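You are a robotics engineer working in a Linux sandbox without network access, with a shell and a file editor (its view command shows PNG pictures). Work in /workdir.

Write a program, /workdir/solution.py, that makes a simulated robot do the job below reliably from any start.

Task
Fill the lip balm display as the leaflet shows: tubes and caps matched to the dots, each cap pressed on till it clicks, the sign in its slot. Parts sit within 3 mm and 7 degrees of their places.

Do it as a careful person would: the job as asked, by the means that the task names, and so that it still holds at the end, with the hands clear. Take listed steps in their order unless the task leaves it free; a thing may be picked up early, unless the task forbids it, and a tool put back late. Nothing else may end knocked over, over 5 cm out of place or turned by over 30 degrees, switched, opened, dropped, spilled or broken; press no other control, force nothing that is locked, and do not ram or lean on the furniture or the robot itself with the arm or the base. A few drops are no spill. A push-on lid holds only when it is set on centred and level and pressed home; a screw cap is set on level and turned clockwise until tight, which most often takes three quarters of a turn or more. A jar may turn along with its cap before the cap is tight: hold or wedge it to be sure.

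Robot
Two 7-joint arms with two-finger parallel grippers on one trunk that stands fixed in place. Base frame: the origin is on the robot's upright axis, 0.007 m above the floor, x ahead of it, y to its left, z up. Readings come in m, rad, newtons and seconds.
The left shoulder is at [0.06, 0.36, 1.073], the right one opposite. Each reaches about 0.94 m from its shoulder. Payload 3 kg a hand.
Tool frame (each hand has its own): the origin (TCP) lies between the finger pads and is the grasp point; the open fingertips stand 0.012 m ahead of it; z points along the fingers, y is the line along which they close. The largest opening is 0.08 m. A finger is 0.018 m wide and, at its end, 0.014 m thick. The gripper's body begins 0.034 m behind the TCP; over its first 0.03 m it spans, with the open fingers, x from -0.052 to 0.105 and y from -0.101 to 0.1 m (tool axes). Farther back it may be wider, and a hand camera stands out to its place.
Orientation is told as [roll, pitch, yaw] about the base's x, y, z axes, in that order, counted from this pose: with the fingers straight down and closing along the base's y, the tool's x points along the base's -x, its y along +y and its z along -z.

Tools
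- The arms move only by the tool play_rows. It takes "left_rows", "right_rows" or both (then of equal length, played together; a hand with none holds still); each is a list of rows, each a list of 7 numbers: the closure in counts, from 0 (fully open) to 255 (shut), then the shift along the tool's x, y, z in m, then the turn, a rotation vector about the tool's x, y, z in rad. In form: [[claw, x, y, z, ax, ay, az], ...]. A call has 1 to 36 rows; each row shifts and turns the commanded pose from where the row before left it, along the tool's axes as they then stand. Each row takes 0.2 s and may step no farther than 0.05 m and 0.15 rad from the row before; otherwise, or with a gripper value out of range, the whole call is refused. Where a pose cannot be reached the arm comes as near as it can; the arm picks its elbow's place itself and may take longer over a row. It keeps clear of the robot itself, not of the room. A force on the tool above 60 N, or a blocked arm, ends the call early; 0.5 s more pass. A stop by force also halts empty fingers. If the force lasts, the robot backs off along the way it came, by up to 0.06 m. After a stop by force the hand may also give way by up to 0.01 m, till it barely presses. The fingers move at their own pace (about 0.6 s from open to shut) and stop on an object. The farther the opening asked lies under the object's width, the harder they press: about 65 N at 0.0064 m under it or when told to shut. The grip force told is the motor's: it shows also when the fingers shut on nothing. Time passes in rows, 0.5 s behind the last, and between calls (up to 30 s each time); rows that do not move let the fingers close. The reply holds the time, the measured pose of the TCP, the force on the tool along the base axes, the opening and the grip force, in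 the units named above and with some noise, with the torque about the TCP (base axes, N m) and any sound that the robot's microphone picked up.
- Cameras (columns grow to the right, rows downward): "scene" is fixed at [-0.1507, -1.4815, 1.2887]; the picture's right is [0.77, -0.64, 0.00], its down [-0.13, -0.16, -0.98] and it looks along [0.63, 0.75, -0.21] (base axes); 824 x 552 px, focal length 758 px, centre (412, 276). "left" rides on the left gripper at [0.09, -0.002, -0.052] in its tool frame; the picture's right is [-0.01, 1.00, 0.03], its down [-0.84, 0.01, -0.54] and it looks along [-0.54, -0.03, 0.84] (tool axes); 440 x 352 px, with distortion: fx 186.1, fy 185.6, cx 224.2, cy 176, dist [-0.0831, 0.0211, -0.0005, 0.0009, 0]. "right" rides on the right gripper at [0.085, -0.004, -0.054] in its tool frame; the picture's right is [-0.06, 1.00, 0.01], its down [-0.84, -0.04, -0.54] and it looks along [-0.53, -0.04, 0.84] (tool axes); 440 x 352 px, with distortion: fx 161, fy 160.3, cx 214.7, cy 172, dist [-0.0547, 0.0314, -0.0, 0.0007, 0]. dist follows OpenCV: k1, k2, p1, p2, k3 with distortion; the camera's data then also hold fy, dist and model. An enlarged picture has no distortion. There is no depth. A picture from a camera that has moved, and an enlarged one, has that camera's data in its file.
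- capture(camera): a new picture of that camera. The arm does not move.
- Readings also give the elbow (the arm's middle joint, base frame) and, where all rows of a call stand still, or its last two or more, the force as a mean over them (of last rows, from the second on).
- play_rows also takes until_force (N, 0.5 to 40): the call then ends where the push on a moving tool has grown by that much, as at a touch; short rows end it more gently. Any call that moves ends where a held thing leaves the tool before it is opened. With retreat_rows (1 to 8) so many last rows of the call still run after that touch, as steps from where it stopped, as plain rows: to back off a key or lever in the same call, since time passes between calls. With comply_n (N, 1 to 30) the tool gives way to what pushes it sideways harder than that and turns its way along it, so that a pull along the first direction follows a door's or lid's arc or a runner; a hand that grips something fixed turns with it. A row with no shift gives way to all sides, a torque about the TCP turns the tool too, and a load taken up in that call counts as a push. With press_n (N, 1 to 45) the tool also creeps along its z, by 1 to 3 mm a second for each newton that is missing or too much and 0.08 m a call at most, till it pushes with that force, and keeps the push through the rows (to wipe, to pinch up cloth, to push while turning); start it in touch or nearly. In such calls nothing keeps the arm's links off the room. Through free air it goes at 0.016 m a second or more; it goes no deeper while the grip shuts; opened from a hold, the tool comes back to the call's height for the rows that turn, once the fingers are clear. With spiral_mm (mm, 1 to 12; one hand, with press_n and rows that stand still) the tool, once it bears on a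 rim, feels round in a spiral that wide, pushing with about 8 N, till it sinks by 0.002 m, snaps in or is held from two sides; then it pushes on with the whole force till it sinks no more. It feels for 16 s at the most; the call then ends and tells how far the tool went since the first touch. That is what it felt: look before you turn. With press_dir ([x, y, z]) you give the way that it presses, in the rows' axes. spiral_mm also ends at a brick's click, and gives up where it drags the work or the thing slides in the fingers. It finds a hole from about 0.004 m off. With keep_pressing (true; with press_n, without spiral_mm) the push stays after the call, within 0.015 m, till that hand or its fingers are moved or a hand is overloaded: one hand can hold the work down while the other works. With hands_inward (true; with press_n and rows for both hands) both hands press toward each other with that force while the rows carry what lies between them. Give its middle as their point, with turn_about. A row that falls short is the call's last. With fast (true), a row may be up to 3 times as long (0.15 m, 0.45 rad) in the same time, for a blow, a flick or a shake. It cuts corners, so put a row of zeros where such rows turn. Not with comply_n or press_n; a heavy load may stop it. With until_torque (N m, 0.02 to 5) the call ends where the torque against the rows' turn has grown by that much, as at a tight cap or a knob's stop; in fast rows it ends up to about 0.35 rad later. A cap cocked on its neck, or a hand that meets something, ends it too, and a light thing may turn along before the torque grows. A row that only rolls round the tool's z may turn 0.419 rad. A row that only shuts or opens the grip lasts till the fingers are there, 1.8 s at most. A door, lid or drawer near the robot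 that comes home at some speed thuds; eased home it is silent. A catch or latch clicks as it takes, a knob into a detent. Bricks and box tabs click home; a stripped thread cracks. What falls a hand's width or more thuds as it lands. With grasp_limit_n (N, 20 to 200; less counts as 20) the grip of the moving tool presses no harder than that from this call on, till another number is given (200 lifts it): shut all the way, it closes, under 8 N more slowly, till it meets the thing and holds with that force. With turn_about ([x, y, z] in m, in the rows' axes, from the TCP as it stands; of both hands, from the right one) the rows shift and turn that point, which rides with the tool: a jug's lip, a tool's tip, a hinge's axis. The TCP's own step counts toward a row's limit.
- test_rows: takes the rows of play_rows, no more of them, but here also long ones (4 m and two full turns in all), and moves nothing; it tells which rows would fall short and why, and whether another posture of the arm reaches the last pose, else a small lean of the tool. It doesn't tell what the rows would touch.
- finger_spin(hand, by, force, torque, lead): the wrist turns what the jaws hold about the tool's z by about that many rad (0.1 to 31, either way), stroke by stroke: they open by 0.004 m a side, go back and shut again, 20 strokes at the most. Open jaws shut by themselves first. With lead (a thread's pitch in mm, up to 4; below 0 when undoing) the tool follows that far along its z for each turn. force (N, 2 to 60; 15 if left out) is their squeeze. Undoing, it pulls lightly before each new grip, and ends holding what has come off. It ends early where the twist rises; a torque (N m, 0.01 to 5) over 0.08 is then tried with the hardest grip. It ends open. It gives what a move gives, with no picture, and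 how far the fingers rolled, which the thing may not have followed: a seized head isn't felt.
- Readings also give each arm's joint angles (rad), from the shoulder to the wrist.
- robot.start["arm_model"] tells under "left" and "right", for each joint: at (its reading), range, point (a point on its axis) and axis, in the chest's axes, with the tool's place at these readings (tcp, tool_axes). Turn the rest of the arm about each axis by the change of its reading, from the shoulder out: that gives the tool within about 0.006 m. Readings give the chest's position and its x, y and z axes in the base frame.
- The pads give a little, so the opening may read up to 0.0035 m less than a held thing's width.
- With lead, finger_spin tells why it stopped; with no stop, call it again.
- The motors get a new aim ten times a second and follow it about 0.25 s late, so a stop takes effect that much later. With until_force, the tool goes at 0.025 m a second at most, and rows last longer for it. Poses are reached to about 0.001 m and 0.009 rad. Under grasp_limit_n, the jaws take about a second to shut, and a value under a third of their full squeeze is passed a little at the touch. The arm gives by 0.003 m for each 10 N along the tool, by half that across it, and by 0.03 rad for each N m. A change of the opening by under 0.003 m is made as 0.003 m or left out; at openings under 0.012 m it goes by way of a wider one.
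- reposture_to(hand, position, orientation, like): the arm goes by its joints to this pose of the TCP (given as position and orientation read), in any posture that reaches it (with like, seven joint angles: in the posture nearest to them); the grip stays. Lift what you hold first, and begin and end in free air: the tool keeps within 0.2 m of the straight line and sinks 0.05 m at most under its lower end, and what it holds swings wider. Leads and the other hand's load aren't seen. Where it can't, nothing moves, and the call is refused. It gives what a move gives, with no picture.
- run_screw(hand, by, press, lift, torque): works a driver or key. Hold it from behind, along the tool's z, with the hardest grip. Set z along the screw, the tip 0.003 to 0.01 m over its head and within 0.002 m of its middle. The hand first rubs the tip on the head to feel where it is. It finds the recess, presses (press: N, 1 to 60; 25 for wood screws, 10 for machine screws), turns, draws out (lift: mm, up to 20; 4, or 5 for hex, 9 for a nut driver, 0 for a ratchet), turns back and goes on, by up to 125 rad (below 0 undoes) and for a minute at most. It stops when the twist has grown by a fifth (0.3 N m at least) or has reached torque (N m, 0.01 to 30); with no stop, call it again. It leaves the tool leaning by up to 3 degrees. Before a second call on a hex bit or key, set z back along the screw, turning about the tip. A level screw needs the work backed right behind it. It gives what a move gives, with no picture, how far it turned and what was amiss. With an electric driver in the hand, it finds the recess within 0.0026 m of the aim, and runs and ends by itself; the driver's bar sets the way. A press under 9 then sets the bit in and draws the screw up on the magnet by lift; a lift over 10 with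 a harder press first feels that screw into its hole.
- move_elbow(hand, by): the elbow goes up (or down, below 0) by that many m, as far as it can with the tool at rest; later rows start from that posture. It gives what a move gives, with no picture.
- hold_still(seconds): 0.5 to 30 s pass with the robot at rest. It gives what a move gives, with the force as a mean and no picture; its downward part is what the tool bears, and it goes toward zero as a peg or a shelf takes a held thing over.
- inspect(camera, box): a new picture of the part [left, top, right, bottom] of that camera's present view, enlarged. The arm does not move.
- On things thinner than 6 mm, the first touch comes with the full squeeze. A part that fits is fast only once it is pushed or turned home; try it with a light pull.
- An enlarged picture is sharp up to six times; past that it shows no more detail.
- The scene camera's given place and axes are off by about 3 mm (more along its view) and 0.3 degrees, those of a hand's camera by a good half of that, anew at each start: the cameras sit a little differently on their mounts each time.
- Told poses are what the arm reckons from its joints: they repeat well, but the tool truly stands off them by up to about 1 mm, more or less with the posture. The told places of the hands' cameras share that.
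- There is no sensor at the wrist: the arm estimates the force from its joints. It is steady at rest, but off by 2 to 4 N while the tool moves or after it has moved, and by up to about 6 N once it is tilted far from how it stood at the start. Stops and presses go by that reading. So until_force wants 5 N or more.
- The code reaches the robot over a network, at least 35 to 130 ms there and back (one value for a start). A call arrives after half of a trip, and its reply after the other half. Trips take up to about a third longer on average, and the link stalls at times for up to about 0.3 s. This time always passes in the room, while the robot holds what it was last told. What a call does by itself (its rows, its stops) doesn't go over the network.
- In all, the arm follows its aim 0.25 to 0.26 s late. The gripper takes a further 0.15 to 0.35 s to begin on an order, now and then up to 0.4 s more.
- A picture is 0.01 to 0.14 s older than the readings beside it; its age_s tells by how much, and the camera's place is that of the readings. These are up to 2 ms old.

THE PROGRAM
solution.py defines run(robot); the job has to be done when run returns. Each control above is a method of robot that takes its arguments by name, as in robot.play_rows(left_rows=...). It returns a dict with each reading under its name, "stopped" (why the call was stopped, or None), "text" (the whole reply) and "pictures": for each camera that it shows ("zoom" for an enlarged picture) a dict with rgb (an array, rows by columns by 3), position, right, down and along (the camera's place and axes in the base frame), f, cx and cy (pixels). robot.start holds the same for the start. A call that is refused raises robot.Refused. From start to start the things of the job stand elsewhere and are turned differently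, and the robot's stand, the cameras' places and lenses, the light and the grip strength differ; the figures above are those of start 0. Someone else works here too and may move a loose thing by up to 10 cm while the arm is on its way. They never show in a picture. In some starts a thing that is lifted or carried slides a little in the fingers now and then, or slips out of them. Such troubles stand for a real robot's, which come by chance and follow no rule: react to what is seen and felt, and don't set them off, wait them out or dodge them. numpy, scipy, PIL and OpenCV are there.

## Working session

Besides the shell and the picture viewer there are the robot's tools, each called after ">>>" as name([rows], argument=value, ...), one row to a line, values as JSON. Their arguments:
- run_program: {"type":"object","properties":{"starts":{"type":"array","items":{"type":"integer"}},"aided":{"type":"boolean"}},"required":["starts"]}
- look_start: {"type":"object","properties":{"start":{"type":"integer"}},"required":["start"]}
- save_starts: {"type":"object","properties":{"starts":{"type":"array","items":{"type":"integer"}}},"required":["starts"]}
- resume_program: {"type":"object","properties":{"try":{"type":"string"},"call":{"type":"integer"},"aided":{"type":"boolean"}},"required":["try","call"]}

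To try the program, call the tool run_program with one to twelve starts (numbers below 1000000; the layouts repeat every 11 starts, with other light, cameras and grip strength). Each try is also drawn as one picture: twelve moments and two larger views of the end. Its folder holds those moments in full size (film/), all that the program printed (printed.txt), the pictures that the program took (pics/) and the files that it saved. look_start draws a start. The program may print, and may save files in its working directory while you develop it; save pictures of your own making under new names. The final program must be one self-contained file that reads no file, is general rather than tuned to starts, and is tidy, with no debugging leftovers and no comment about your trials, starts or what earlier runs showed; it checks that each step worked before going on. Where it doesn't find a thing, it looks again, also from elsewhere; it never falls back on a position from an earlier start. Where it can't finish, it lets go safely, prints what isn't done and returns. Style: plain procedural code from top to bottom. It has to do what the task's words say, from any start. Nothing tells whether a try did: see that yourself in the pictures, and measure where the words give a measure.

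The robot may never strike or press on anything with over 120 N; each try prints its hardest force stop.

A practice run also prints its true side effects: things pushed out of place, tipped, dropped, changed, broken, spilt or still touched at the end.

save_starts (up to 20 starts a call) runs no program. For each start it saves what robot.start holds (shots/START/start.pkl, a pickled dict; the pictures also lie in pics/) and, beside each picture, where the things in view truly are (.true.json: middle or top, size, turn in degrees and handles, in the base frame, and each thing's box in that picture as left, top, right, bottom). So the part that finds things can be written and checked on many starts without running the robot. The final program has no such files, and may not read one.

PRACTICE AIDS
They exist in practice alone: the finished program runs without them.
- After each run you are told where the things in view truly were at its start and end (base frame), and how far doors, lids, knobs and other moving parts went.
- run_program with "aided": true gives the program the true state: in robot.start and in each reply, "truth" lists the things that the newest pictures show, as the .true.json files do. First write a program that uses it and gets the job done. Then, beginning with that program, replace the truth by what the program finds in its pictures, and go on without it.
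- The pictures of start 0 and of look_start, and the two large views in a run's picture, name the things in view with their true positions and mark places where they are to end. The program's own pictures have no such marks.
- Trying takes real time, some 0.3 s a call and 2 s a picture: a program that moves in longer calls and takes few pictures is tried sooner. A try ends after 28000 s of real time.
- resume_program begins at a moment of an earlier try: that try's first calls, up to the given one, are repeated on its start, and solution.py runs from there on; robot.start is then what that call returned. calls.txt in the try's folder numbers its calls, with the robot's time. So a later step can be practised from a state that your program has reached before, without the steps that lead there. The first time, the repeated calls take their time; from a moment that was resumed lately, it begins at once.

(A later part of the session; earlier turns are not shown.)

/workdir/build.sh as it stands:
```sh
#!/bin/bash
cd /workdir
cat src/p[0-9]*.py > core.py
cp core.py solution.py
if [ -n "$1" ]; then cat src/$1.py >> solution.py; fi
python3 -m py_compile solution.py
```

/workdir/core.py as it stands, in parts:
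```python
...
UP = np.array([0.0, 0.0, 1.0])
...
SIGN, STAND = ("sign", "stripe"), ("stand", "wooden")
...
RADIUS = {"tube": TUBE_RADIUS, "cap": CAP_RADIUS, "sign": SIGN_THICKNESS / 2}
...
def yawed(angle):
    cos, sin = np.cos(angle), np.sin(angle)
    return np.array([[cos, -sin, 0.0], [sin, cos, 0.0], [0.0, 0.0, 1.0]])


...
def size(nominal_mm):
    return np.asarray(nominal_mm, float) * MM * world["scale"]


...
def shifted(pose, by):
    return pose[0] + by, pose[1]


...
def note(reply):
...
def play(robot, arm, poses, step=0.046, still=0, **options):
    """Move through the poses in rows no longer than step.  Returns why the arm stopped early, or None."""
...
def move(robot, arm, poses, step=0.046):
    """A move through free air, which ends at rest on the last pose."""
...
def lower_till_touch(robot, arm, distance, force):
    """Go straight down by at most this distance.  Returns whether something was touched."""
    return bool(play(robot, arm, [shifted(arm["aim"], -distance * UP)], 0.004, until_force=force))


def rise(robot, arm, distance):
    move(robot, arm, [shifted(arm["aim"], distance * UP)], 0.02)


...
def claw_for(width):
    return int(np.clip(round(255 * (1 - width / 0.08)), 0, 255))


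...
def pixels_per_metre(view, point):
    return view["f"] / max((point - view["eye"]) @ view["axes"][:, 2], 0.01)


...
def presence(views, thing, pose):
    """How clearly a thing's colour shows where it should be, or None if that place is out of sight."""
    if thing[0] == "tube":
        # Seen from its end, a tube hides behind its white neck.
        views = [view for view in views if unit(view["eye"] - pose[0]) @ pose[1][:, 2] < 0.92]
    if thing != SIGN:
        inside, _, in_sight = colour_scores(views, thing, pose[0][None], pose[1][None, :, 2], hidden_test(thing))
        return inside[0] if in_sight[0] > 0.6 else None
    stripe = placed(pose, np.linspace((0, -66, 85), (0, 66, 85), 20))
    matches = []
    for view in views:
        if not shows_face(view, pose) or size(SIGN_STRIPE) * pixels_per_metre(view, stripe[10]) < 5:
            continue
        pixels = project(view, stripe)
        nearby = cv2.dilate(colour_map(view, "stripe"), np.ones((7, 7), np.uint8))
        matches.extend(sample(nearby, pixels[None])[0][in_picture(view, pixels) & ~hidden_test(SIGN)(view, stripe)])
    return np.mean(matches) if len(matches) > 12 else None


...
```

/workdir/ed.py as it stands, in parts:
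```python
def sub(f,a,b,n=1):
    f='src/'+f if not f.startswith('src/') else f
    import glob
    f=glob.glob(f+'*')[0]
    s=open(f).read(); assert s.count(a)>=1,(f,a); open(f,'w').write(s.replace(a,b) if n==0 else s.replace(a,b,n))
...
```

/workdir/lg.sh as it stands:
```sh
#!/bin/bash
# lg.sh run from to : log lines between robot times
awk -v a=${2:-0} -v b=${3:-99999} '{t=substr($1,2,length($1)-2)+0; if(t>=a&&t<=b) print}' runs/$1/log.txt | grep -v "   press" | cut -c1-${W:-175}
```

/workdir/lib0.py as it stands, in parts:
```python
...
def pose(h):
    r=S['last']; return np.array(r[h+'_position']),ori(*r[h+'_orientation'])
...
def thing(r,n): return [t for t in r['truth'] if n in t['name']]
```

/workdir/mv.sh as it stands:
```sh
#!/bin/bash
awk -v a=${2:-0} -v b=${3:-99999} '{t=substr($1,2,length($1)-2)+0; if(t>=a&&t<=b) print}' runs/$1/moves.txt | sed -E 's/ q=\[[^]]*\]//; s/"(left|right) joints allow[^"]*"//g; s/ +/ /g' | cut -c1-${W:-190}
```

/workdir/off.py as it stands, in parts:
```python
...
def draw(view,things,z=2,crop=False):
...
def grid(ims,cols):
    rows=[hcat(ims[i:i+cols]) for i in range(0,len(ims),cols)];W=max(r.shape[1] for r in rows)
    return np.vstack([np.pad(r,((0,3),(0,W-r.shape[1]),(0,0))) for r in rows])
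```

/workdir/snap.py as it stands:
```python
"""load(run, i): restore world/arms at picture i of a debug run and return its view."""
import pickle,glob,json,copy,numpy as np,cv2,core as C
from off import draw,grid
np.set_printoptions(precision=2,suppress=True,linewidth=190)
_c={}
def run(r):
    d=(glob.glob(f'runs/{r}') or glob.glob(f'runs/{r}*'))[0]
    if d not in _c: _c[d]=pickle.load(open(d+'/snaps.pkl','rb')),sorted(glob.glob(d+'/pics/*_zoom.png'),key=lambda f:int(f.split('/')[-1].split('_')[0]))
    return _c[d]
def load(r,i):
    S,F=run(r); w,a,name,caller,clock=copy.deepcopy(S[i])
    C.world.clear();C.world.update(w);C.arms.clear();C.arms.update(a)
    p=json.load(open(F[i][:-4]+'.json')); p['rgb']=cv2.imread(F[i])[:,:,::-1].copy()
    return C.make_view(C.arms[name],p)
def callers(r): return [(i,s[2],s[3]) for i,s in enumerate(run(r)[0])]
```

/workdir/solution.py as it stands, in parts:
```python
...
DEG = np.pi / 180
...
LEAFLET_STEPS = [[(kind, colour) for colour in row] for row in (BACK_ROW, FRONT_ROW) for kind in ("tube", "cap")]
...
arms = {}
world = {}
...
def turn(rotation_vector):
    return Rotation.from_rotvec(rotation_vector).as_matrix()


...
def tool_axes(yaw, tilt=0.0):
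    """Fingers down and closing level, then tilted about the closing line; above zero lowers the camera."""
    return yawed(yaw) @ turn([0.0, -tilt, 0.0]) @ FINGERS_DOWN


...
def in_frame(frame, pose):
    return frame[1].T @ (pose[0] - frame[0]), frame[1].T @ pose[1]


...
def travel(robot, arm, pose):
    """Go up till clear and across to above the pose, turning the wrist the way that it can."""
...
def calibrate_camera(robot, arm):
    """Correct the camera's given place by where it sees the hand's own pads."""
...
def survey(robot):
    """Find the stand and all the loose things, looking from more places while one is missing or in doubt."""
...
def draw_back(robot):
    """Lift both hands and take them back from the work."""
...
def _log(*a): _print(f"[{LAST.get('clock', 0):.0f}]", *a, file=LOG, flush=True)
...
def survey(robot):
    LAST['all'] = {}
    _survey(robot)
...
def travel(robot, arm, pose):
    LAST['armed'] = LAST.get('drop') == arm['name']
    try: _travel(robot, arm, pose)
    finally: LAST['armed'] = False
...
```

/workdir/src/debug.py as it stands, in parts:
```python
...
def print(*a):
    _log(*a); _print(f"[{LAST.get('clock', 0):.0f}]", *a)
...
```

View /workdir/v/a.png

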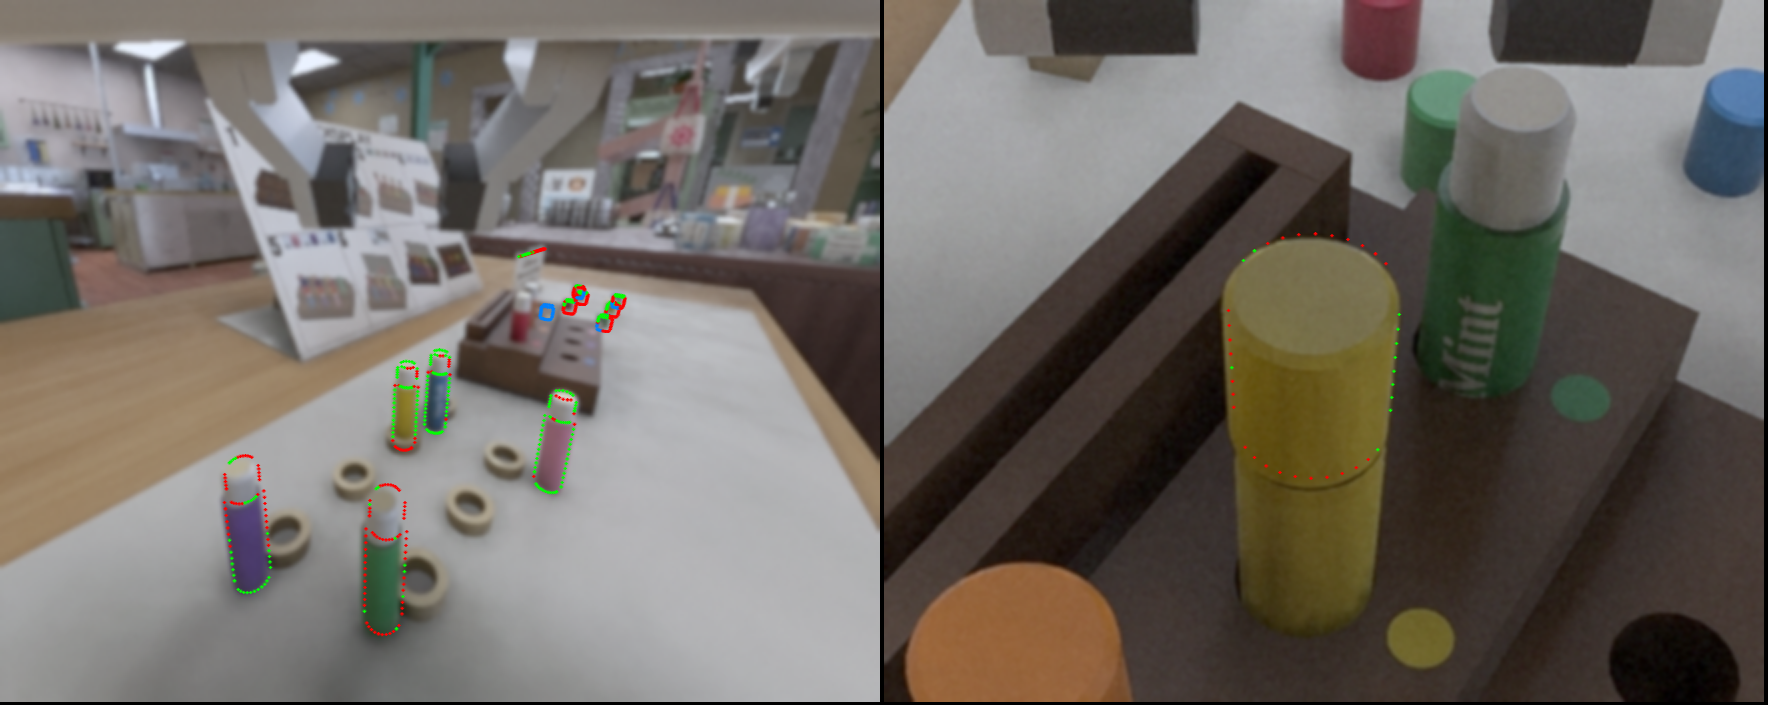

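```bash
cd /workdir && for s in 49 55; do echo == $s; python3 - <<E
L=[l.split() for l in open('runs/030_start$s/calls.txt')]
import itertools
s=''.join({'play_rows':'p','inspect':'i'}.get(l[3],'?') for l in L)
for i in range(300,len(s),100): print(i+1,s[i:i+100])
E
done; ./lg.sh 031_start49 620 700; ./mv.sh 031_start49 625 665
```

```text
== 49
301 pppipipippppppipipppppipppipipppppppipiipppppppppippppppppipipppppppipiippppppippppppppipipppppppipi
401 ipppppipppppppipipppppppppiiipiiipiiipiiipiiipiiipiiipiiipiiippiiipppiiipiiipiiipiiipiiippiiipiiipii
501 ipiiippiiippppiiipiiipiiipiiipiiipiiipiiipiiipiiipiiipppiiipiiipiiipiiipiiipiiipiiipiiipiiipiiipppii
601 ipiiipiiipiiipiiipiiipiiipiiipiiippiiippppiiipiiipiiipiiipiiipiiipiiipiiipiiippiiipppiiippiiippiiipi
701 iipiiipiiipiiipiiipiiipiiippppiiipiiipiiipiiipiiipiiipiiipiiipiiippiiippppiiipiiipiiipiiipiiipiiipii
801 ipiiippiiipiiipp
== 55
301 pipppppppppipippppppppiiippiiipiiipiiippipippppppipiipppppppippppppppipippppppipiipppppppipppppppppi
401 pippppppppppiiipiiipiiipiiipiiipiiipiiipiiipiiippiiipppiiipiiipiiipiiipiiipiiipiiipiiipiiippiiipppii
501 ippiiipiiipiiippiiipiiipiiipiiipiiipiiippppiiipiiipiiipiiipiiippiiipiiipiiipiiipiiippppiiipiiipiiipi
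601 iippiiipiiipiiipiiippiiipiiipppiiippiiipiiippiiipiiipiiipiiipiiipiiippiiipppiiippiiipiiippiiipiiipii
701 ipiiipiiippiiipiiipppiiippiiippiiipiiippiiipiiipiiipiiipiiippiiipppiiippiiippiiipiiippiiipiiipiiipii
801 ipiiipiiipp
[624] take #104 ('cap', 'pink') w=14.7 in_hand=[ 2.67 -0.   15.94] ang=-14.6
[630] measure_in_hand #105 True in_hand=[ 2.83 -0.03 16.36] ang=-14.6 err=[-1.04 -0.46 -0.83] true tilt=0 mine=0.4
[631] measure_in_hand #107 True in_hand=[ 3.16  0.05 16.15] ang=-14.6 err=[-1.01 -1.01  0.2 ] true tilt=0 mine=0.4
[634] line_up #107 off=[-0.16 -0.19  4.78] vs seat=[-1.4  -0.31  0.33] right p=[759.3   7.5 843.3] spin=21 tilt=14 stretch=0.656
[636] push_in #107 True off=[  0.62   0.24 -13.59] F=[0.9 2.6 2.4]
[639] plan_press #107 ('cap', 'pink') cost=0.4 right p=[765.94  10.83 839.59] spin=30 tilt=5 stretch=0.693
[640] confirm_seated #108 ('cap', 'pink') [-0.33 -0.38  1.57] [-0.14 -0.14]
[645]    REPLY ['heard: snap']
[647] press_cap #108 ('cap', 'pink') ok
[647] plan_sign #108 cost=7.8 right p=[ 862.99 -269.18  820.65] spin=92 tilt=32 stretch=0.683 [-6.83  0.   85.17] slot=(np.float64(0.41572885597540155), 0.0)
[664] pick_sign #110 [(0.0022, array([ 2.7,  2.3, -0.4]))]
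[674] measure_sign_in_hand #112 in_hand=[-7.09  0.   84.55] ang=-29.7 err=[ 0.14 -1.35  0.24] true tilt=0 mine=0.2
[674] corner_depths #112 [-31.03 -31.16] at [-0.57 -0.63 31.09] F=[ 2.6  2.1 -1.8]
[676] measure_sign_in_hand #114 in_hand=[-7.21  0.   84.49] ang=-29.5 err=[-0.34 -1.88  0.23] true tilt=4 mine=3.9
[676] corner_depths #114 [ -7.73 -16.59] at [ 0.09  1.93 12.16] F=[ 2.2  1.1 -0.3]
[676] measure_near_end #114 in_hand=[-7.21  0.41 84.49] ang=-29.5
[680] measure_sign_in_hand #115 in_hand=[-7.05  0.41 84.32] ang=-29.7 err=[ 0.09 -1.36  0.39] true tilt=4 mine=3.7
[680] corner_depths #115 [ 4.96 -3.58] at [-0.59  2.15 -0.69] F=[ 2.5  1.2 -2. ]
[683] measure_sign_in_hand #116 in_hand=[-7.66  0.41 84.34] ang=-29.2 err=[ 0.07 -1.31  0.07] true tilt=0 mine=0.1
[683] corner_depths #116 [17.07 17.11] at [  0.37  -0.19 -17.09] F=[2.3 1.1 3.1]
[683] enter_slot #116 True lean=0 aside=0.0
[688] insert_sign #116 [ 0.37 -0.19 -0.24] F=[ 3.4  0.7 -0.7]
[688] confirm_sign #117 done
[697] The display is filled.
[697] real 849 cpu 30 pictures 118
[628.6] travel>travel>move r at=[759.2 8.7 871.9] miss=[-1.13 0.88 -1.56] [-0.1 0.4 0.6] F=[2. 1.8 0.3] T=[-0.26 0.24 0. ] w=14.7 g=21.4 []
[629.9] travel>travel>move r at=[760.7 8.1 873.6] miss=[0.37 0.28 0.14] [-0.1 0.4 0.6] F=[ 0.9 1.9 -0.5] T=[-0.15 0.13 -0.09] w=14.7 g=22.2 []
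[631.2] line_up>move r at=[761.1 7.6 846.5] miss=[ 0.22 -0.3 0.26] [-0.1 0.4 0.6] F=[ 2.4 1.8 -0.2] T=[-0.14 0.29 -0.06] w=14.7 g=21.9 []
[632.9] fit_part>line_up r at=[759.5 7.4 845. ] miss=[ 0.26 -0.59 0.36] [-0.1 0.4 0.6] F=[ 2. 2.2 -0.3] T=[-0.1 0.19 -0.05] w=14.7 g=21.6 []
[634.1] fit_part>line_up r at=[759.3 7.5 843.3] miss=[-0.16 -0.19 -0.1 ] [-0.1 0.4 0.6] F=[ 1.6 2.2 -0.4] T=[-0.1 0.24 -0.12] w=14.7 g=21.7 []
[636.0] push_in>lower_till_touch r at=[760. 7.9 825.8] miss=[0.54 0.21 2.41] [-0.1 0.2 0.6] F=[0.9 2.6 2.4] T=[-0.23 0.15 -0.07] w=14.7 g=21.6 []
[637.4] fit_part>let_go>set_fingers r at=[759.5 8.5 823.4] miss=[-0.5 0.6 -2.4] [-0.5 0.5 0.6] F=[1.2 3.3 0.4] T=[-0.39 0.08 -0.19] w=20.8 g=0.0 []
[638.8] fit_part>rise>move r at=[759.1 8. 858.8] miss=[-0.4 -0.5 0.4] [-0.5 0.5 0.6] F=[ 1.8 2.4 -1.5] T=[-0.2 0.23 -0.04] w=20.8 g=0.0 []
[640.2] press_cap>move r at=[766.1 11.5 868.6] miss=[ 0.16 0.67 -0.99] [-0.1 0.5 0.5] F=[ 1.3 2.4 -1.9] T=[-0.13 0.19 -0.08] w=20.8 g=0.1 []
[642.4] press_cap>move r at=[765.7 9.6 845.6] miss=[ 0.13 -0.8 0.45] [-0.1 0.5 0.5] F=[ 1.5 1.4 -0.6] T=[-0.04 0.32 0.05] w=0.0 g=39.5 []
[643.9] press_cap>lower_till_touch r at=[765.9 9.9 840.5] miss=[ 0.2 0.3 12.9] [-0.1 0.5 0.5] F=[ 0.6 1.9 -0.4] T=[-0.17 0.08 -0.06] w=0.0 g=39.6 [, "stopped in row 4 (right hand): the force
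[645.1] work_on>press_cap r at=[767.2 10.2 838.7] miss=[ 1.3 0.3 -1.8] [0. 0.2 0.5] F=[ 0.1 1.8 11.6] T=[-0.24 0.25 -0.08] w=0.0 g=40.1 [, 'heard: snap']
[646.9] work_on>press_cap r at=[766. 10.3 869.6] miss=[ 0.1 0.4 -10.18] [-0.1 0.4 0.5] F=[ 1.6 3.2 -0.3] T=[-0.3 0.18 -0.02] w=0.0 g=39.7 []
[651.2] travel>travel>move r at=[ 865.3 -268.9 915. ] miss=[2.31 0.28 0.09] [-0.3 0.2 0.6] F=[ 1.6 1.3 -0.5] T=[-0.05 0.29 0.21] w=33.9 g=0.0 []
[652.5] travel>travel>move r at=[ 863.1 -268.9 915.3] miss=[0.11 0.28 0.39] [-0.3 0.2 0.5] F=[ 2. 1.1 -0.1] T=[-0.07 0.39 0.03] w=33.9 g=0.0 []
[654.4] pick_sign>approach>move r at=[ 862.3 -269.5 850.7] miss=[-0.69 -0.32 0.05] [-0.3 0.2 0.5] F=[0.8 1.6 0.4] T=[-0.25 0.2 -0.02] w=33.9 g=0.0 []
[655.5] pick_sign>approach r at=[ 863. -268.6 847. ] miss=[0.6 0.55 0.3 ] [-0.3 0.2 0.4] F=[1.3 2.8 0.9] T=[-0.22 0.28 0. ] w=33.9 g=0.1 []
[657.6] pick_sign>approach>lower_till_touch r at=[ 862.4 -268.3 820.8] miss=[-0.6 0.3 -0.05] [-0.3 0.2 0.4] F=[ 2.2 0.1 -0.8] T=[-0.02 0.2 0.07] w=33.9 g=0.1 []
[659.2] pick_sign>grip>set_fingers r at=[ 861.2 -267.9 820.1] miss=[-1.2 0.4 -0.7] [-0.2 0.7 0.4] F=[-1.7 0.9 -0.2] T=[0.05 0.49 0.16] w=2.2 g=55.7 []
[660.4] pick_sign>grip>set_fingers r at=[ 861.2 -268. 820.1] miss=[ 0. -0.1 0. ] [-0.2 0.7 0.4] F=[-1.1 1.2 -0.9] T=[0.04 0.43 0.11] w=2.2 g=56.0 []
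[661.6] pick_sign>grip>set_fingers r at=[ 861.8 -268.6 819.9] miss=[ 0.6 -0.7 -0.2] [-0.1 1.1 0.5] F=[-0.7 1.1 -0.6] T=[-0.04 0.49 0.15] w=2.2 g=22.3 []
[663.8] work_on>pick_sign r at=[ 862. -268.5 838.3] miss=[0.2 0.1 0.4] [-0.2 0.7 0.4] F=[ 2.7 2.3 -0.4] T=[-0.13 0.16 0.12] w=2.2 g=22.7 []
```

```bash
cd /workdir && sed -n 412,430p runs/030_start49/calls.txt | tr '\n' ';'; echo; sed -n 396,415p runs/030_start55/calls.txt | tr '\n' ';'; echo; grep -h "no longer between" runs/0{20,22,27,28,31}_start*/log.txt /dev/null | wc -l; grep "no longer between" runs/0{20,22,27,28,30,31}_start*/printed.txt | cut -c1-120; ls -d runs/0{20,22,27,28,30,31}_start* | wc -l
```

```text
412 651.3 s play_rows;413 655.6 s play_rows;414 656.9 s play_rows;415 657.0 s inspect;416 658.6 s play_rows;417 658.8 s inspect;418 659.8 s play_rows;419 661.8 s play_rows;420 663.4 s play_rows;421 664.7 s play_rows;422 665.9 s play_rows;423 668.1 s play_rows;424 670.8 s play_rows;425 675.7 s play_rows;426 679.3 s play_rows;427 679.4 s inspect;428 679.5 s inspect;429 679.6 s inspect;430 683.5 s play_rows;
396 571.4 s play_rows;397 572.5 s play_rows;398 574.7 s play_rows;399 578.0 s play_rows;400 578.1 s inspect;401 579.8 s play_rows;402 579.9 s inspect;403 580.9 s play_rows;404 582.8 s play_rows;405 584.6 s play_rows;406 585.8 s play_rows;407 586.9 s play_rows;408 589.1 s play_rows;409 590.5 s play_rows;410 594.7 s play_rows;411 597.6 s play_rows;412 598.8 s play_rows;413 598.9 s inspect;414 599.0 s inspect;415 599.0 s inspect;
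14
runs/020_start10/printed.txt:[71] Trouble: the orange tube is no longer between the fingers
runs/020_start8/printed.txt:[47] Trouble while drawing back: the red tube is no longer between the fingers
runs/022_start27/printed.txt:[452] Trouble: the purple tube is no longer between the fingers
runs/022_start28/printed.txt:[855] Trouble: the sign is no longer between the fingers
runs/022_start31/printed.txt:[111] Trouble: the yellow tube is no longer between the fingers
runs/022_start31/printed.txt:[186] Trouble: the green tube is no longer between the fingers
runs/027_start35/printed.txt:[141] Trouble: the green tube is no longer between the fingers
runs/027_start35/printed.txt:[613] Trouble: the sign is no longer between the fingers
runs/028_start37/printed.txt:[129] Trouble: the yellow tube is no longer between the fingers
runs/028_start39/printed.txt:[470] Trouble: the pink tube is no longer between the fingers
runs/028_start41/printed.txt:[504] Trouble: the purple cap is no longer between the fingers
runs/028_start41/printed.txt:[544] Trouble: the purple cap is no longer between the fingers
runs/028_start43/printed.txt:[44] Trouble: the red tube is no longer between the fingers
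runs/030_start49/printed.txt:Trouble: the sign is no longer between the fingers
runs/030_start55/printed.txt:Trouble: the purple cap is no longer between the fingers
runs/030_start55/printed.txt:Trouble: the sign is no longer between the fingers
runs/031_start49/printed.txt:[389] Trouble: the blue tube is no longer between the fingers
47
```

```bash
cd /workdir && cat mkresume.py ed.py signset.py src/signdrop.txt; python3 - <<'E'
from ed import *
sub('p5','''    if thing != SIGN:
        inside, _, in_sight''','''    if thing != SIGN:
        # Blur washes out the colour of a part that is only a few pixels wide.
        views = [view for view in views if size(RADIUS[thing[0]]) * pixels_per_metre(view, pose[0]) > 5]
        inside, _, in_sight''')
E
python3 - <<'E'
import snap,core as C
for i in range(2,14):
    v=snap.load('031_start48',i)
    print(i,[round(0.008*C.pixels_per_metre(v,C.np.array([x,v['eye'][1],0.75])),1) for x in (0.7,0.85)])
E
```

```text
"""mkresume.py run snap body.py : solution = core + debug + state of snapshot + body (defines go(robot))"""
import sys,pickle,base64,glob,subprocess
subprocess.run(['./build.sh','debug'])
S=pickle.load(open(f'runs/{sys.argv[1]}/snaps.pkl','rb'))[int(sys.argv[2])]
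open('solution.py','a').write(f'''
import base64
_STATE = pickle.loads(base64.b64decode({base64.b64encode(pickle.dumps(S[:2]))!r}))
'''+open(sys.argv[3]).read()+'''
def _run(robot):
    world.update(_STATE[0]); arms.update(_STATE[1]); world['views'] = []
    go(robot)
''')
def sub(f,a,b,n=1):
    f='src/'+f if not f.startswith('src/') else f
    import glob
    f=glob.glob(f+'*')[0]
    s=open(f).read(); assert s.count(a)>=1,(f,a); open(f,'w').write(s.replace(a,b) if n==0 else s.replace(a,b,n))
def func(f,name,new):
    """replace top-level function `name` by the text new"""
    import glob,re
    f=glob.glob('src/'+f+'*')[0]; s=open(f).read()
    a=s.index(f'\ndef {name}(')+1
    m=re.search(r'\n\n\n(?=def |# ---)',s[a:]); b=a+m.start() if m else len(s)-1
    new=new.strip('\n')
    if not new: open(f,'w').write(s[:a]+s[b+3:]); return
    open(f,'w').write(s[:a]+new+s[b:])
import pickle,snap,numpy as np,core as C
from snap import *
def case(s,run='029',n=12):
    r=f'{run}_start{s}'; cs=callers(r)
    last=max(i for i,a,c in cs if not c.startswith('survey'))
    T=pickle.load(open(f'runs/{r}/truths.pkl','rb'))
    vs=[load(r,i) for i in range(last+1,last+1+n)]
    t=[t for i in range(last+1,last+1+n) for t in T[i] or [] if 'sign' in t['name']][0]
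    C.world['loose']={}; C.world['views']=vs
    return vs,t
LEAFLET_STEPS[:] = [[SIGN]]
_pick_sign = pick_sign
def pick_sign(robot):
    _pick_sign(robot)
    if not LAST.get('sign_dropped'):
        LAST['drop'] = next(a['name'] for a in arms.values() if a['held']); LAST['sign_dropped'] = True
2 [np.float64(11.2), np.float64(8.9)]
3 [np.float64(10.5), np.float64(8.3)]
4 [np.float64(11.4), np.float64(9.0)]
5 [np.float64(11.3), np.float64(9.0)]
6 [np.float64(11.5), np.float64(9.1)]
7 [np.float64(11.0), np.float64(8.7)]
8 [np.float64(10.3), np.float64(7.7)]
9 [np.float64(10.0), np.float64(7.5)]
10 [np.float64(11.0), np.float64(8.2)]
11 [np.float64(10.7), np.float64(8.0)]
12 [np.float64(11.0), np.float64(8.2)]
13 [np.float64(10.4), np.float64(7.8)]
```

```bash
cd /workdir && cat > src/fresh.txt <<'E'
# resume shim: start afresh from any moment (development only)
LEAFLET_STEPS[:] = [[SIGN]]
_start_arms = start_arms
def start_arms(robot):
    s = dict(robot.robot.start)
    _log(sorted(s))
    s.setdefault('arm_model', {n: {'point': [[0.06, y, 0.0]]} for n, y in (('left', 0.36), ('right', -0.36))})
    s.setdefault('chest position', [0, 0, 1.0729])
    s['pictures'] = {n: robot.capture(camera=n)['pictures'][n] for n in ('left', 'right')}
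    robot.start = s
    _start_arms(robot)
    arms['left']['first_joints'] = np.array([0.323, 0.042, 0.096, 2.168, -0.005, 0.932, 0.421])
    arms['right']['first_joints'] = np.array([0.127, -0.379, 0.126, 2.562, 0.056, 0.958, 0.211])
E
cat > body.py <<'E'
def rows_to(arm, poses):
    rows, here = [], arm['aim']
    for pose in poses:
        s, R = in_frame(here, pose)
        rows.append([0, *s.tolist(), *Rotation.from_matrix(R).as_rotvec().tolist()]); here = pose
    return rows
def _run(robot):
    world.update(mat=0.75, scale=1.0, stand=None, surveyed=False, far=0.0, clicks=0,
                 loose={}, done=set(), clicked=set(), relayed=[], missed=[], bumps=[])
    start_arms(robot)
    for arm in arms.values(): calibrate_camera(robot, arm)
    survey(robot)
    draw_back(robot)
    arm = arms['right']
    for spin in (90, -90):
        travel(robot, arm, (np.array([0.55, -0.25, 0.95]), tool_axes(spin * DEG)))
        for x, y in ((0.47, -0.25), (0.55, -0.25), (0.5, -0.1), (0.5, -0.4)):
            ax = turn([0, -90 * DEG, 0]) @ tool_axes(spin * DEG)
            r = robot.test_rows(right_rows=rows_to(arm, [(np.array([x, y, 0.95]), ax), (np.array([x - 0.04, y, 0.95]), ax), (np.array([x - 0.04, y, 0.75]), ax), (np.array([x, y, 0.75]), ax)]))
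            print(spin, x, y, r['text'][:400])
E
./build.sh debug && cat src/fresh.txt body.py >> solution.py && python3 -c "
import pickle
s=pickle.load(open('shots/0/start.pkl','rb'));print(s['arm_model']['right'])"
```

```text
{'at': [0.12811, -0.37891, 0.12566, 2.56162, 0.0562, 0.95784, 0.21101], 'range': [[-2.86234, 2.86234], [-1.72788, 1.72788], [-2.86234, 2.86234], [0.10472, 3.03687], [-2.86234, 2.86234], [-0.57596, 3.12414], [-3.64774, 2.07694]], 'point': [[0.06, -0.36, 0.0], [0.06, -0.36, 0.0], [-0.0559, -0.3749, 0.2936], [0.0182, -0.355, 0.3239], [0.3704, -0.2743, 0.17], [0.3704, -0.2743, 0.17], [0.4564, -0.2558, 0.063]], 'axis': [[0.0, 0.0, 1.0], [-0.1277, 0.9918, 0.0], [-0.3669, -0.0472, 0.9291], [-0.2421, 0.9691, -0.0463], [0.7992, 0.1721, -0.576], [-0.2109, 0.9775, -0.0005], [-0.0007, -0.0006, -1.0]], 'slides': [False, False, False, False, False, False, False], 'tcp': [0.4563, -0.2559, -0.037], 'tool_axes': [[-1.0, -0.0015, 0.0007], [-0.0015, 1.0, -0.0006], [-0.0007, -0.0006, -1.0]]}
```

>>> resume_program(try="030_start49", call=425, aided=true)

```text
start 49: the program ran to its end; ended at 777 s after 60 calls; force stops 0; side effects: none; picture: runs/032_start49/film.png
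truly, at the start (base frame, m): lip balm display stand middle [0.806, 0.038, 0.778], turned -108.0 degrees; open lip balm tube middle [0.803, 0.223, 0.781], turned 99.0 degrees; open lip balm tube middle [0.753, 0.185, 0.781], turned -32.0 degrees; open lip balm tube middle [0.806, 0.336, 0.781], turned 117.0 degrees; open lip balm tube middle [0.824, 0.18, 0.781], turned 97.0 degrees; open lip balm tube middle [0.745, 0.255, 0.781], turned 178.0 degrees; open lip balm tube middle [0.826, 0.277, 0.781], turned -143.0 degrees; open lip balm tube middle [0.766, 0.303, 0.781], turned -157.0 degrees; header sign middle [0.865, -0.219, 0.792], turned 90.0 degrees; lip balm cap middle [0.793, -0.163, 0.76], turned -117.0 degrees; lip balm cap middle [0.821, -0.142, 0.76], turned 30.0 degrees; lip balm cap middle [0.801, -0.25, 0.76], turned -165.0 degrees; lip balm cap middle [0.746, -0.151, 0.76], turned -77.0 degrees; lip balm cap middle [0.727, -0.203, 0.76], turned -132.0 degrees; lip balm cap middle [0.82, -0.297, 0.76], turned 11.0 degrees; lip balm cap middle [0.756, -0.264, 0.76], turned -61.0 degrees
truly, at the end (base frame, m): lip balm display stand middle [0.81, 0.038, 0.778], turned -108.0 degrees; open lip balm tube middle [0.838, 0.094, 0.806], turned 99.0 degrees; open lip balm tube middle [0.825, 0.055, 0.806], turned -121.0 degrees; open lip balm tube middle [0.813, 0.016, 0.806], turned 107.0 degrees; open lip balm tube middle [0.8, -0.023, 0.806], turned 47.0 degrees; open lip balm tube middle [0.792, 0.087, 0.792], turned -142.0 degrees; open lip balm tube middle [0.78, 0.048, 0.792], turned -84.0 degrees; open lip balm tube middle [0.767, 0.009, 0.792], turned -97.0 degrees; header sign middle [0.782, -0.291, 0.752], turned 133.0 degrees; lip balm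 cap middle [0.838, 0.094, 0.832], turned 63.0 degrees; lip balm cap middle [0.825, 0.055, 0.832], turned 123.0 degrees; lip balm cap middle [0.813, 0.016, 0.832], turned -146.0 degrees; lip balm cap middle [0.8, -0.023, 0.832], turned -168.0 degrees; lip balm cap middle [0.792, 0.087, 0.818], turned -171.0 degrees; lip balm cap middle [0.78, 0.048, 0.818], turned -37.0 degrees; lip balm cap middle [0.767, 0.009, 0.818], turned -90.0 degrees
[769] 90 0.47 -0.25 right hand would fall short: row 2, 3, 4 (row 2: the arm would meet the robot's body; short by 0.01 m and 0.0 rad; another posture of the arm reaches the last pose)
[769] 90 0.55 -0.25 every row is in reach
[769] 90 0.5 -0.1 every row is in reach
[769] 90 0.5 -0.4 right hand would fall short: row 1, 2, 3, 4 (row 1: joint 5 at its end (1 is at the shoulder); short by 0.043 m and 0.419 rad; another posture of the arm reaches the last pose)
[776] -90 0.47 -0.25 right hand would fall short: row 1, 2, 3, 4 (row 1: joint 2, 5 at its end (1 is at the shoulder); short by 0.015 m and 0.297 rad; another posture of the arm reaches the last pose)
[776] -90 0.55 -0.25 right hand would fall short: row 1, 2, 3, 4 (row 1: joint 2, 5 at its end (1 is at the shoulder); short by 0.002 m and 0.314 rad; another posture of the arm reaches the last pose)
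[776] -90 0.5 -0.1 right hand would fall short: row 1, 2, 3, 4 (row 1: joint 2, 5 at its end (1 is at the shoulder); short by 0.013 m and 0.157 rad; another posture of the arm reaches the last pose)
[776] -90 0.5 -0.4 right hand would fall short: row 1, 2, 3, 4 (row 1: joint 5 at its end (1 is at the shoulder); short by 0.042 m and 0.419 rad; another posture of the arm reaches the last pose)
```

```bash
cd /workdir && head -3 runs/032_start49/log.txt | cut -c1-700; python3 - <<'E'
import snap,cv2,core as C
ims=[snap.draw(snap.load('032_start49',i),{},z=1) for i in range(2,20)]
cv2.imwrite('v/a.png',snap.grid(ims,3+3)[::1,::1])
E
```

```text
[0] ['arm_model', 'chest axes', 'chest position', 'clock', 'left_elbow', 'left_ft_force', 'left_ft_torque', 'left_gripper_force', 'left_joint angles', 'left_mean force', 'left_orientation', 'left_position', 'left_width', 'pictures', "right joints allow a turn about the tool's z of", 'right_elbow', 'right_ft_force', 'right_ft_torque', 'right_gripper_force', 'right_joint angles', 'right_mean force', 'right_orientation', 'right_position', 'right_width', 'stopped', 'text', 'truth']
[680] calibrate_camera #0 left [ 2.25 -1.64 -2.7 ]
[684] calibrate_camera #1 right [-2.03  0.76 -0.19]
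```

View /workdir/v/a.png

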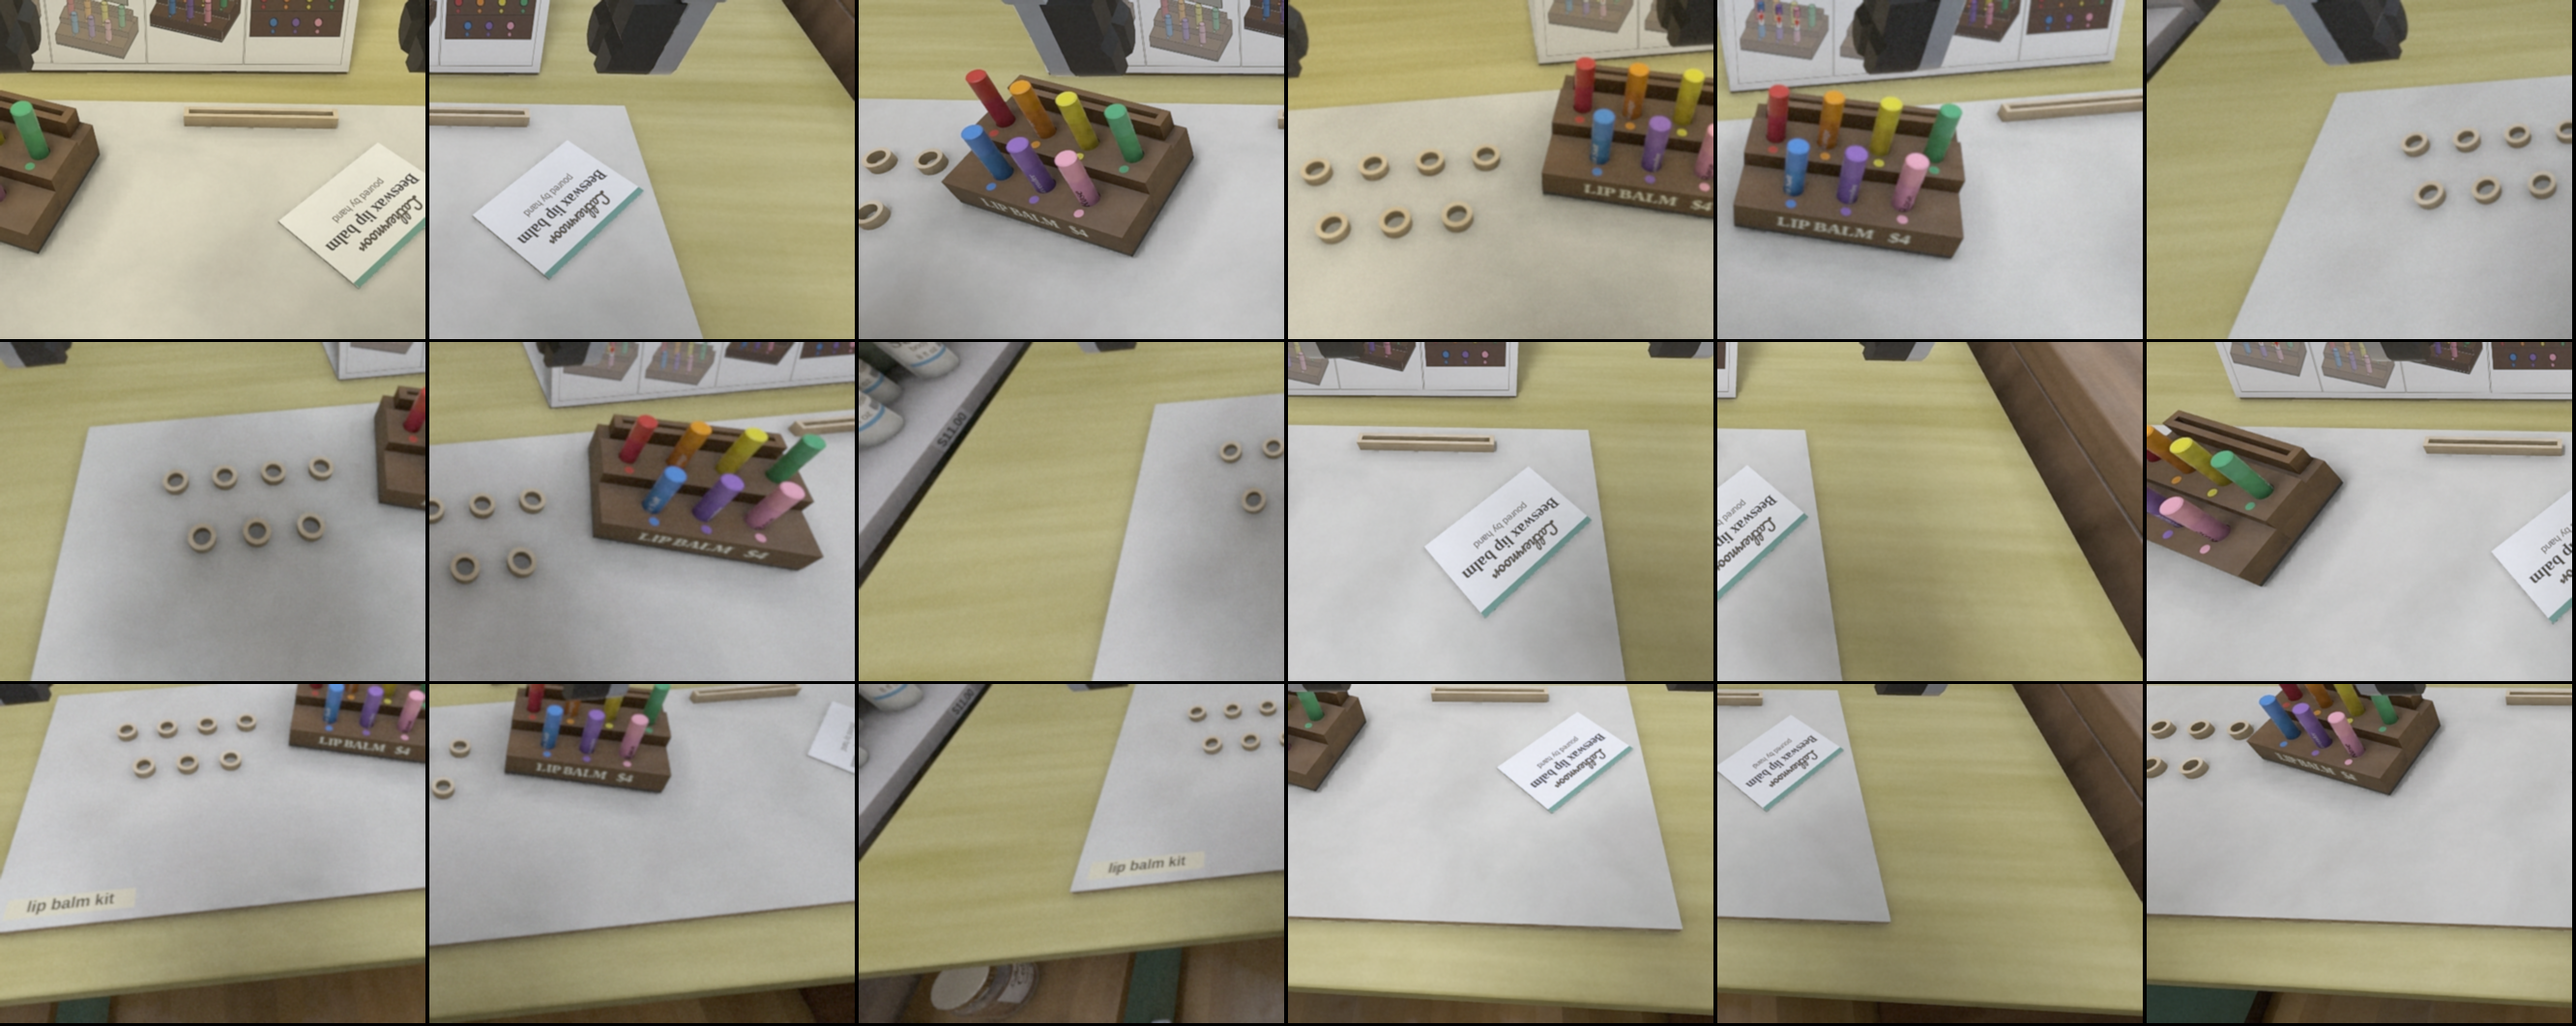

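```bash
cd /workdir && cat > body.py <<'E'
def rows_to(arm, poses):
    rows, here = [], arm['aim']
    for pose in poses:
        s, R = in_frame(here, pose)
        rows.append([0, *s.tolist(), *Rotation.from_matrix(R).as_rotvec().tolist()]); here = pose
    return rows
def go(robot):
    note(robot.start)
    for a in arms.values(): a['aim'] = a['at']
    draw_back(robot)
    arm = arms['right']
    t = [t for t in robot.capture(camera='scene')['truth'] if 'sign' in t['name']][0]
    print(t)
    c = np.array(t['centre'])
    arm['claw'] = claw_for(0.04)
    tool = (c + (0, 0, 0.02), tool_axes(0, 0))
    travel(robot, arm, tool)
    move(robot, arm, [tool], 0.02)
    lower_till_touch(robot, arm, 0.02, 6)
    def tell(s):
        t = [t for t in robot.capture(camera='right')['truth'] if 'sign' in t['name'] or 'stand' in t['name']]
        print(s, arm['at'][0] * 1e3, arm['force'], [(x['centre'], x.get('yaw', x.get('turn'))) for x in t])
    tell('touch')
    play(robot, arm, [], still=3, press_n=8)
    tell('pressed')
    play(robot, arm, [shifted(arm['aim'], (-0.05, 0.03, 0))], 0.006, still=2, press_n=8)
    tell('drag')
    play(robot, arm, [(arm['aim'][0] + (-0.03, 0.03, 0), tool_axes(-43 * DEG))], 0.006, still=2, press_n=8)
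    tell('turn')
    rise(robot, arm, 0.03)
    for spin in (90,):
      for y in (-0.3, -0.2, -0.1, 0.0, 0.1):
        for psi in (-30, 0, 20, 40):
            out = []
            for x in (0.47, 0.51, 0.56):
                ax = yawed(psi * DEG) @ turn([0, -90 * DEG, 0]) @ tool_axes(spin * DEG)
                p = np.array([x, y, 0.745]); b = p - 0.05 * ax[:, 2]
                r = robot.test_rows(right_rows=rows_to(arm, [(np.array([0.6, y, 0.93]), tool_axes(spin * DEG)), (b + 0.18 * UP, ax), (b, ax), (p, ax)]))
                out.append('ok' if 'every' in r['text'] else r['text'][28:100])
            _log(spin, y, psi, out)
E
python3 mkresume.py 032_start49 19 body.py
```

```text
(no output)
```

>>> resume_program(try="030_start49", call=425, aided=true)

```text
start 49: the program ran to its end; ended at 701 s after 74 calls; force stops 0; side effects: none; picture: runs/033_start49/film.png
truly, at the start (base frame, m): lip balm display stand middle [0.806, 0.038, 0.778], turned -108.0 degrees; open lip balm tube middle [0.803, 0.223, 0.781], turned 99.0 degrees; open lip balm tube middle [0.753, 0.185, 0.781], turned -32.0 degrees; open lip balm tube middle [0.806, 0.336, 0.781], turned 117.0 degrees; open lip balm tube middle [0.824, 0.18, 0.781], turned 97.0 degrees; open lip balm tube middle [0.745, 0.255, 0.781], turned 178.0 degrees; open lip balm tube middle [0.826, 0.277, 0.781], turned -143.0 degrees; open lip balm tube middle [0.766, 0.303, 0.781], turned -157.0 degrees; header sign middle [0.865, -0.219, 0.792], turned 90.0 degrees; lip balm cap middle [0.793, -0.163, 0.76], turned -117.0 degrees; lip balm cap middle [0.821, -0.142, 0.76], turned 30.0 degrees; lip balm cap middle [0.801, -0.25, 0.76], turned -165.0 degrees; lip balm cap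 middle [0.746, -0.151, 0.76], turned -77.0 degrees; lip balm cap middle [0.727, -0.203, 0.76], turned -132.0 degrees; lip balm cap middle [0.82, -0.297, 0.76], turned 11.0 degrees; lip balm cap middle [0.756, -0.264, 0.76], turned -61.0 degrees
truly, at the end (base frame, m): lip balm display stand middle [0.81, 0.038, 0.778], turned -108.0 degrees; open lip balm tube middle [0.838, 0.094, 0.806], turned 99.0 degrees; open lip balm tube middle [0.825, 0.055, 0.806], turned -121.0 degrees; open lip balm tube middle [0.813, 0.016, 0.806], turned 107.0 degrees; open lip balm tube middle [0.8, -0.023, 0.806], turned 47.0 degrees; open lip balm tube middle [0.792, 0.087, 0.792], turned -142.0 degrees; open lip balm tube middle [0.78, 0.048, 0.792], turned -84.0 degrees; open lip balm tube middle [0.767, 0.009, 0.792], turned -97.0 degrees; header sign middle [0.724, -0.246, 0.752], turned 130.0 degrees; lip balm cap middle [0.838, 0.094, 0.832], turned 63.0 degrees; lip balm cap middle [0.825, 0.055, 0.832], turned 123.0 degrees; lip balm cap middle [0.813, 0.016, 0.832], turned -146.0 degrees; lip balm cap middle [0.8, -0.023, 0.832], turned -168.0 degrees; lip balm cap middle [0.792, 0.087, 0.818], turned -171.0 degrees; lip balm cap middle [0.78, 0.048, 0.818], turned -37.0 degrees; lip balm cap middle [0.767, 0.009, 0.818], turned -90.0 degrees
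[676] {'name': 'header sign', 'centre': [0.782, -0.291, 0.752], 'size': [0.131, 0.002, 0.082], 'yaw': 133.0, 'tilt': 90, 'foot_top_z': [0.751, 0.753]}
[684] touch [ 782.3 -290.9  764.8] [ 0.8  2.3 -0.1] [([0.81, 0.038, 0.778], -108.0), ([0.782, -0.291, 0.752], 133.0)]
[686] pressed [ 782.4 -290.9  764.6] [-3.9  1.9  8.7] [([0.81, 0.038, 0.778], -108.0), ([0.782, -0.291, 0.752], 133.0)]
[689] drag [ 734.9 -261.8  764.6] [ 6.6 -1.2  8.3] [([0.81, 0.038, 0.778], -108.0), ([0.746, -0.27, 0.752], 133.0)]
[692] turn [ 704.1 -232.2  764.6] [ 5.2 -1.7  7.7] [([0.81, 0.038, 0.778], -108.0), ([0.724, -0.246, 0.752], 130.0)]
```

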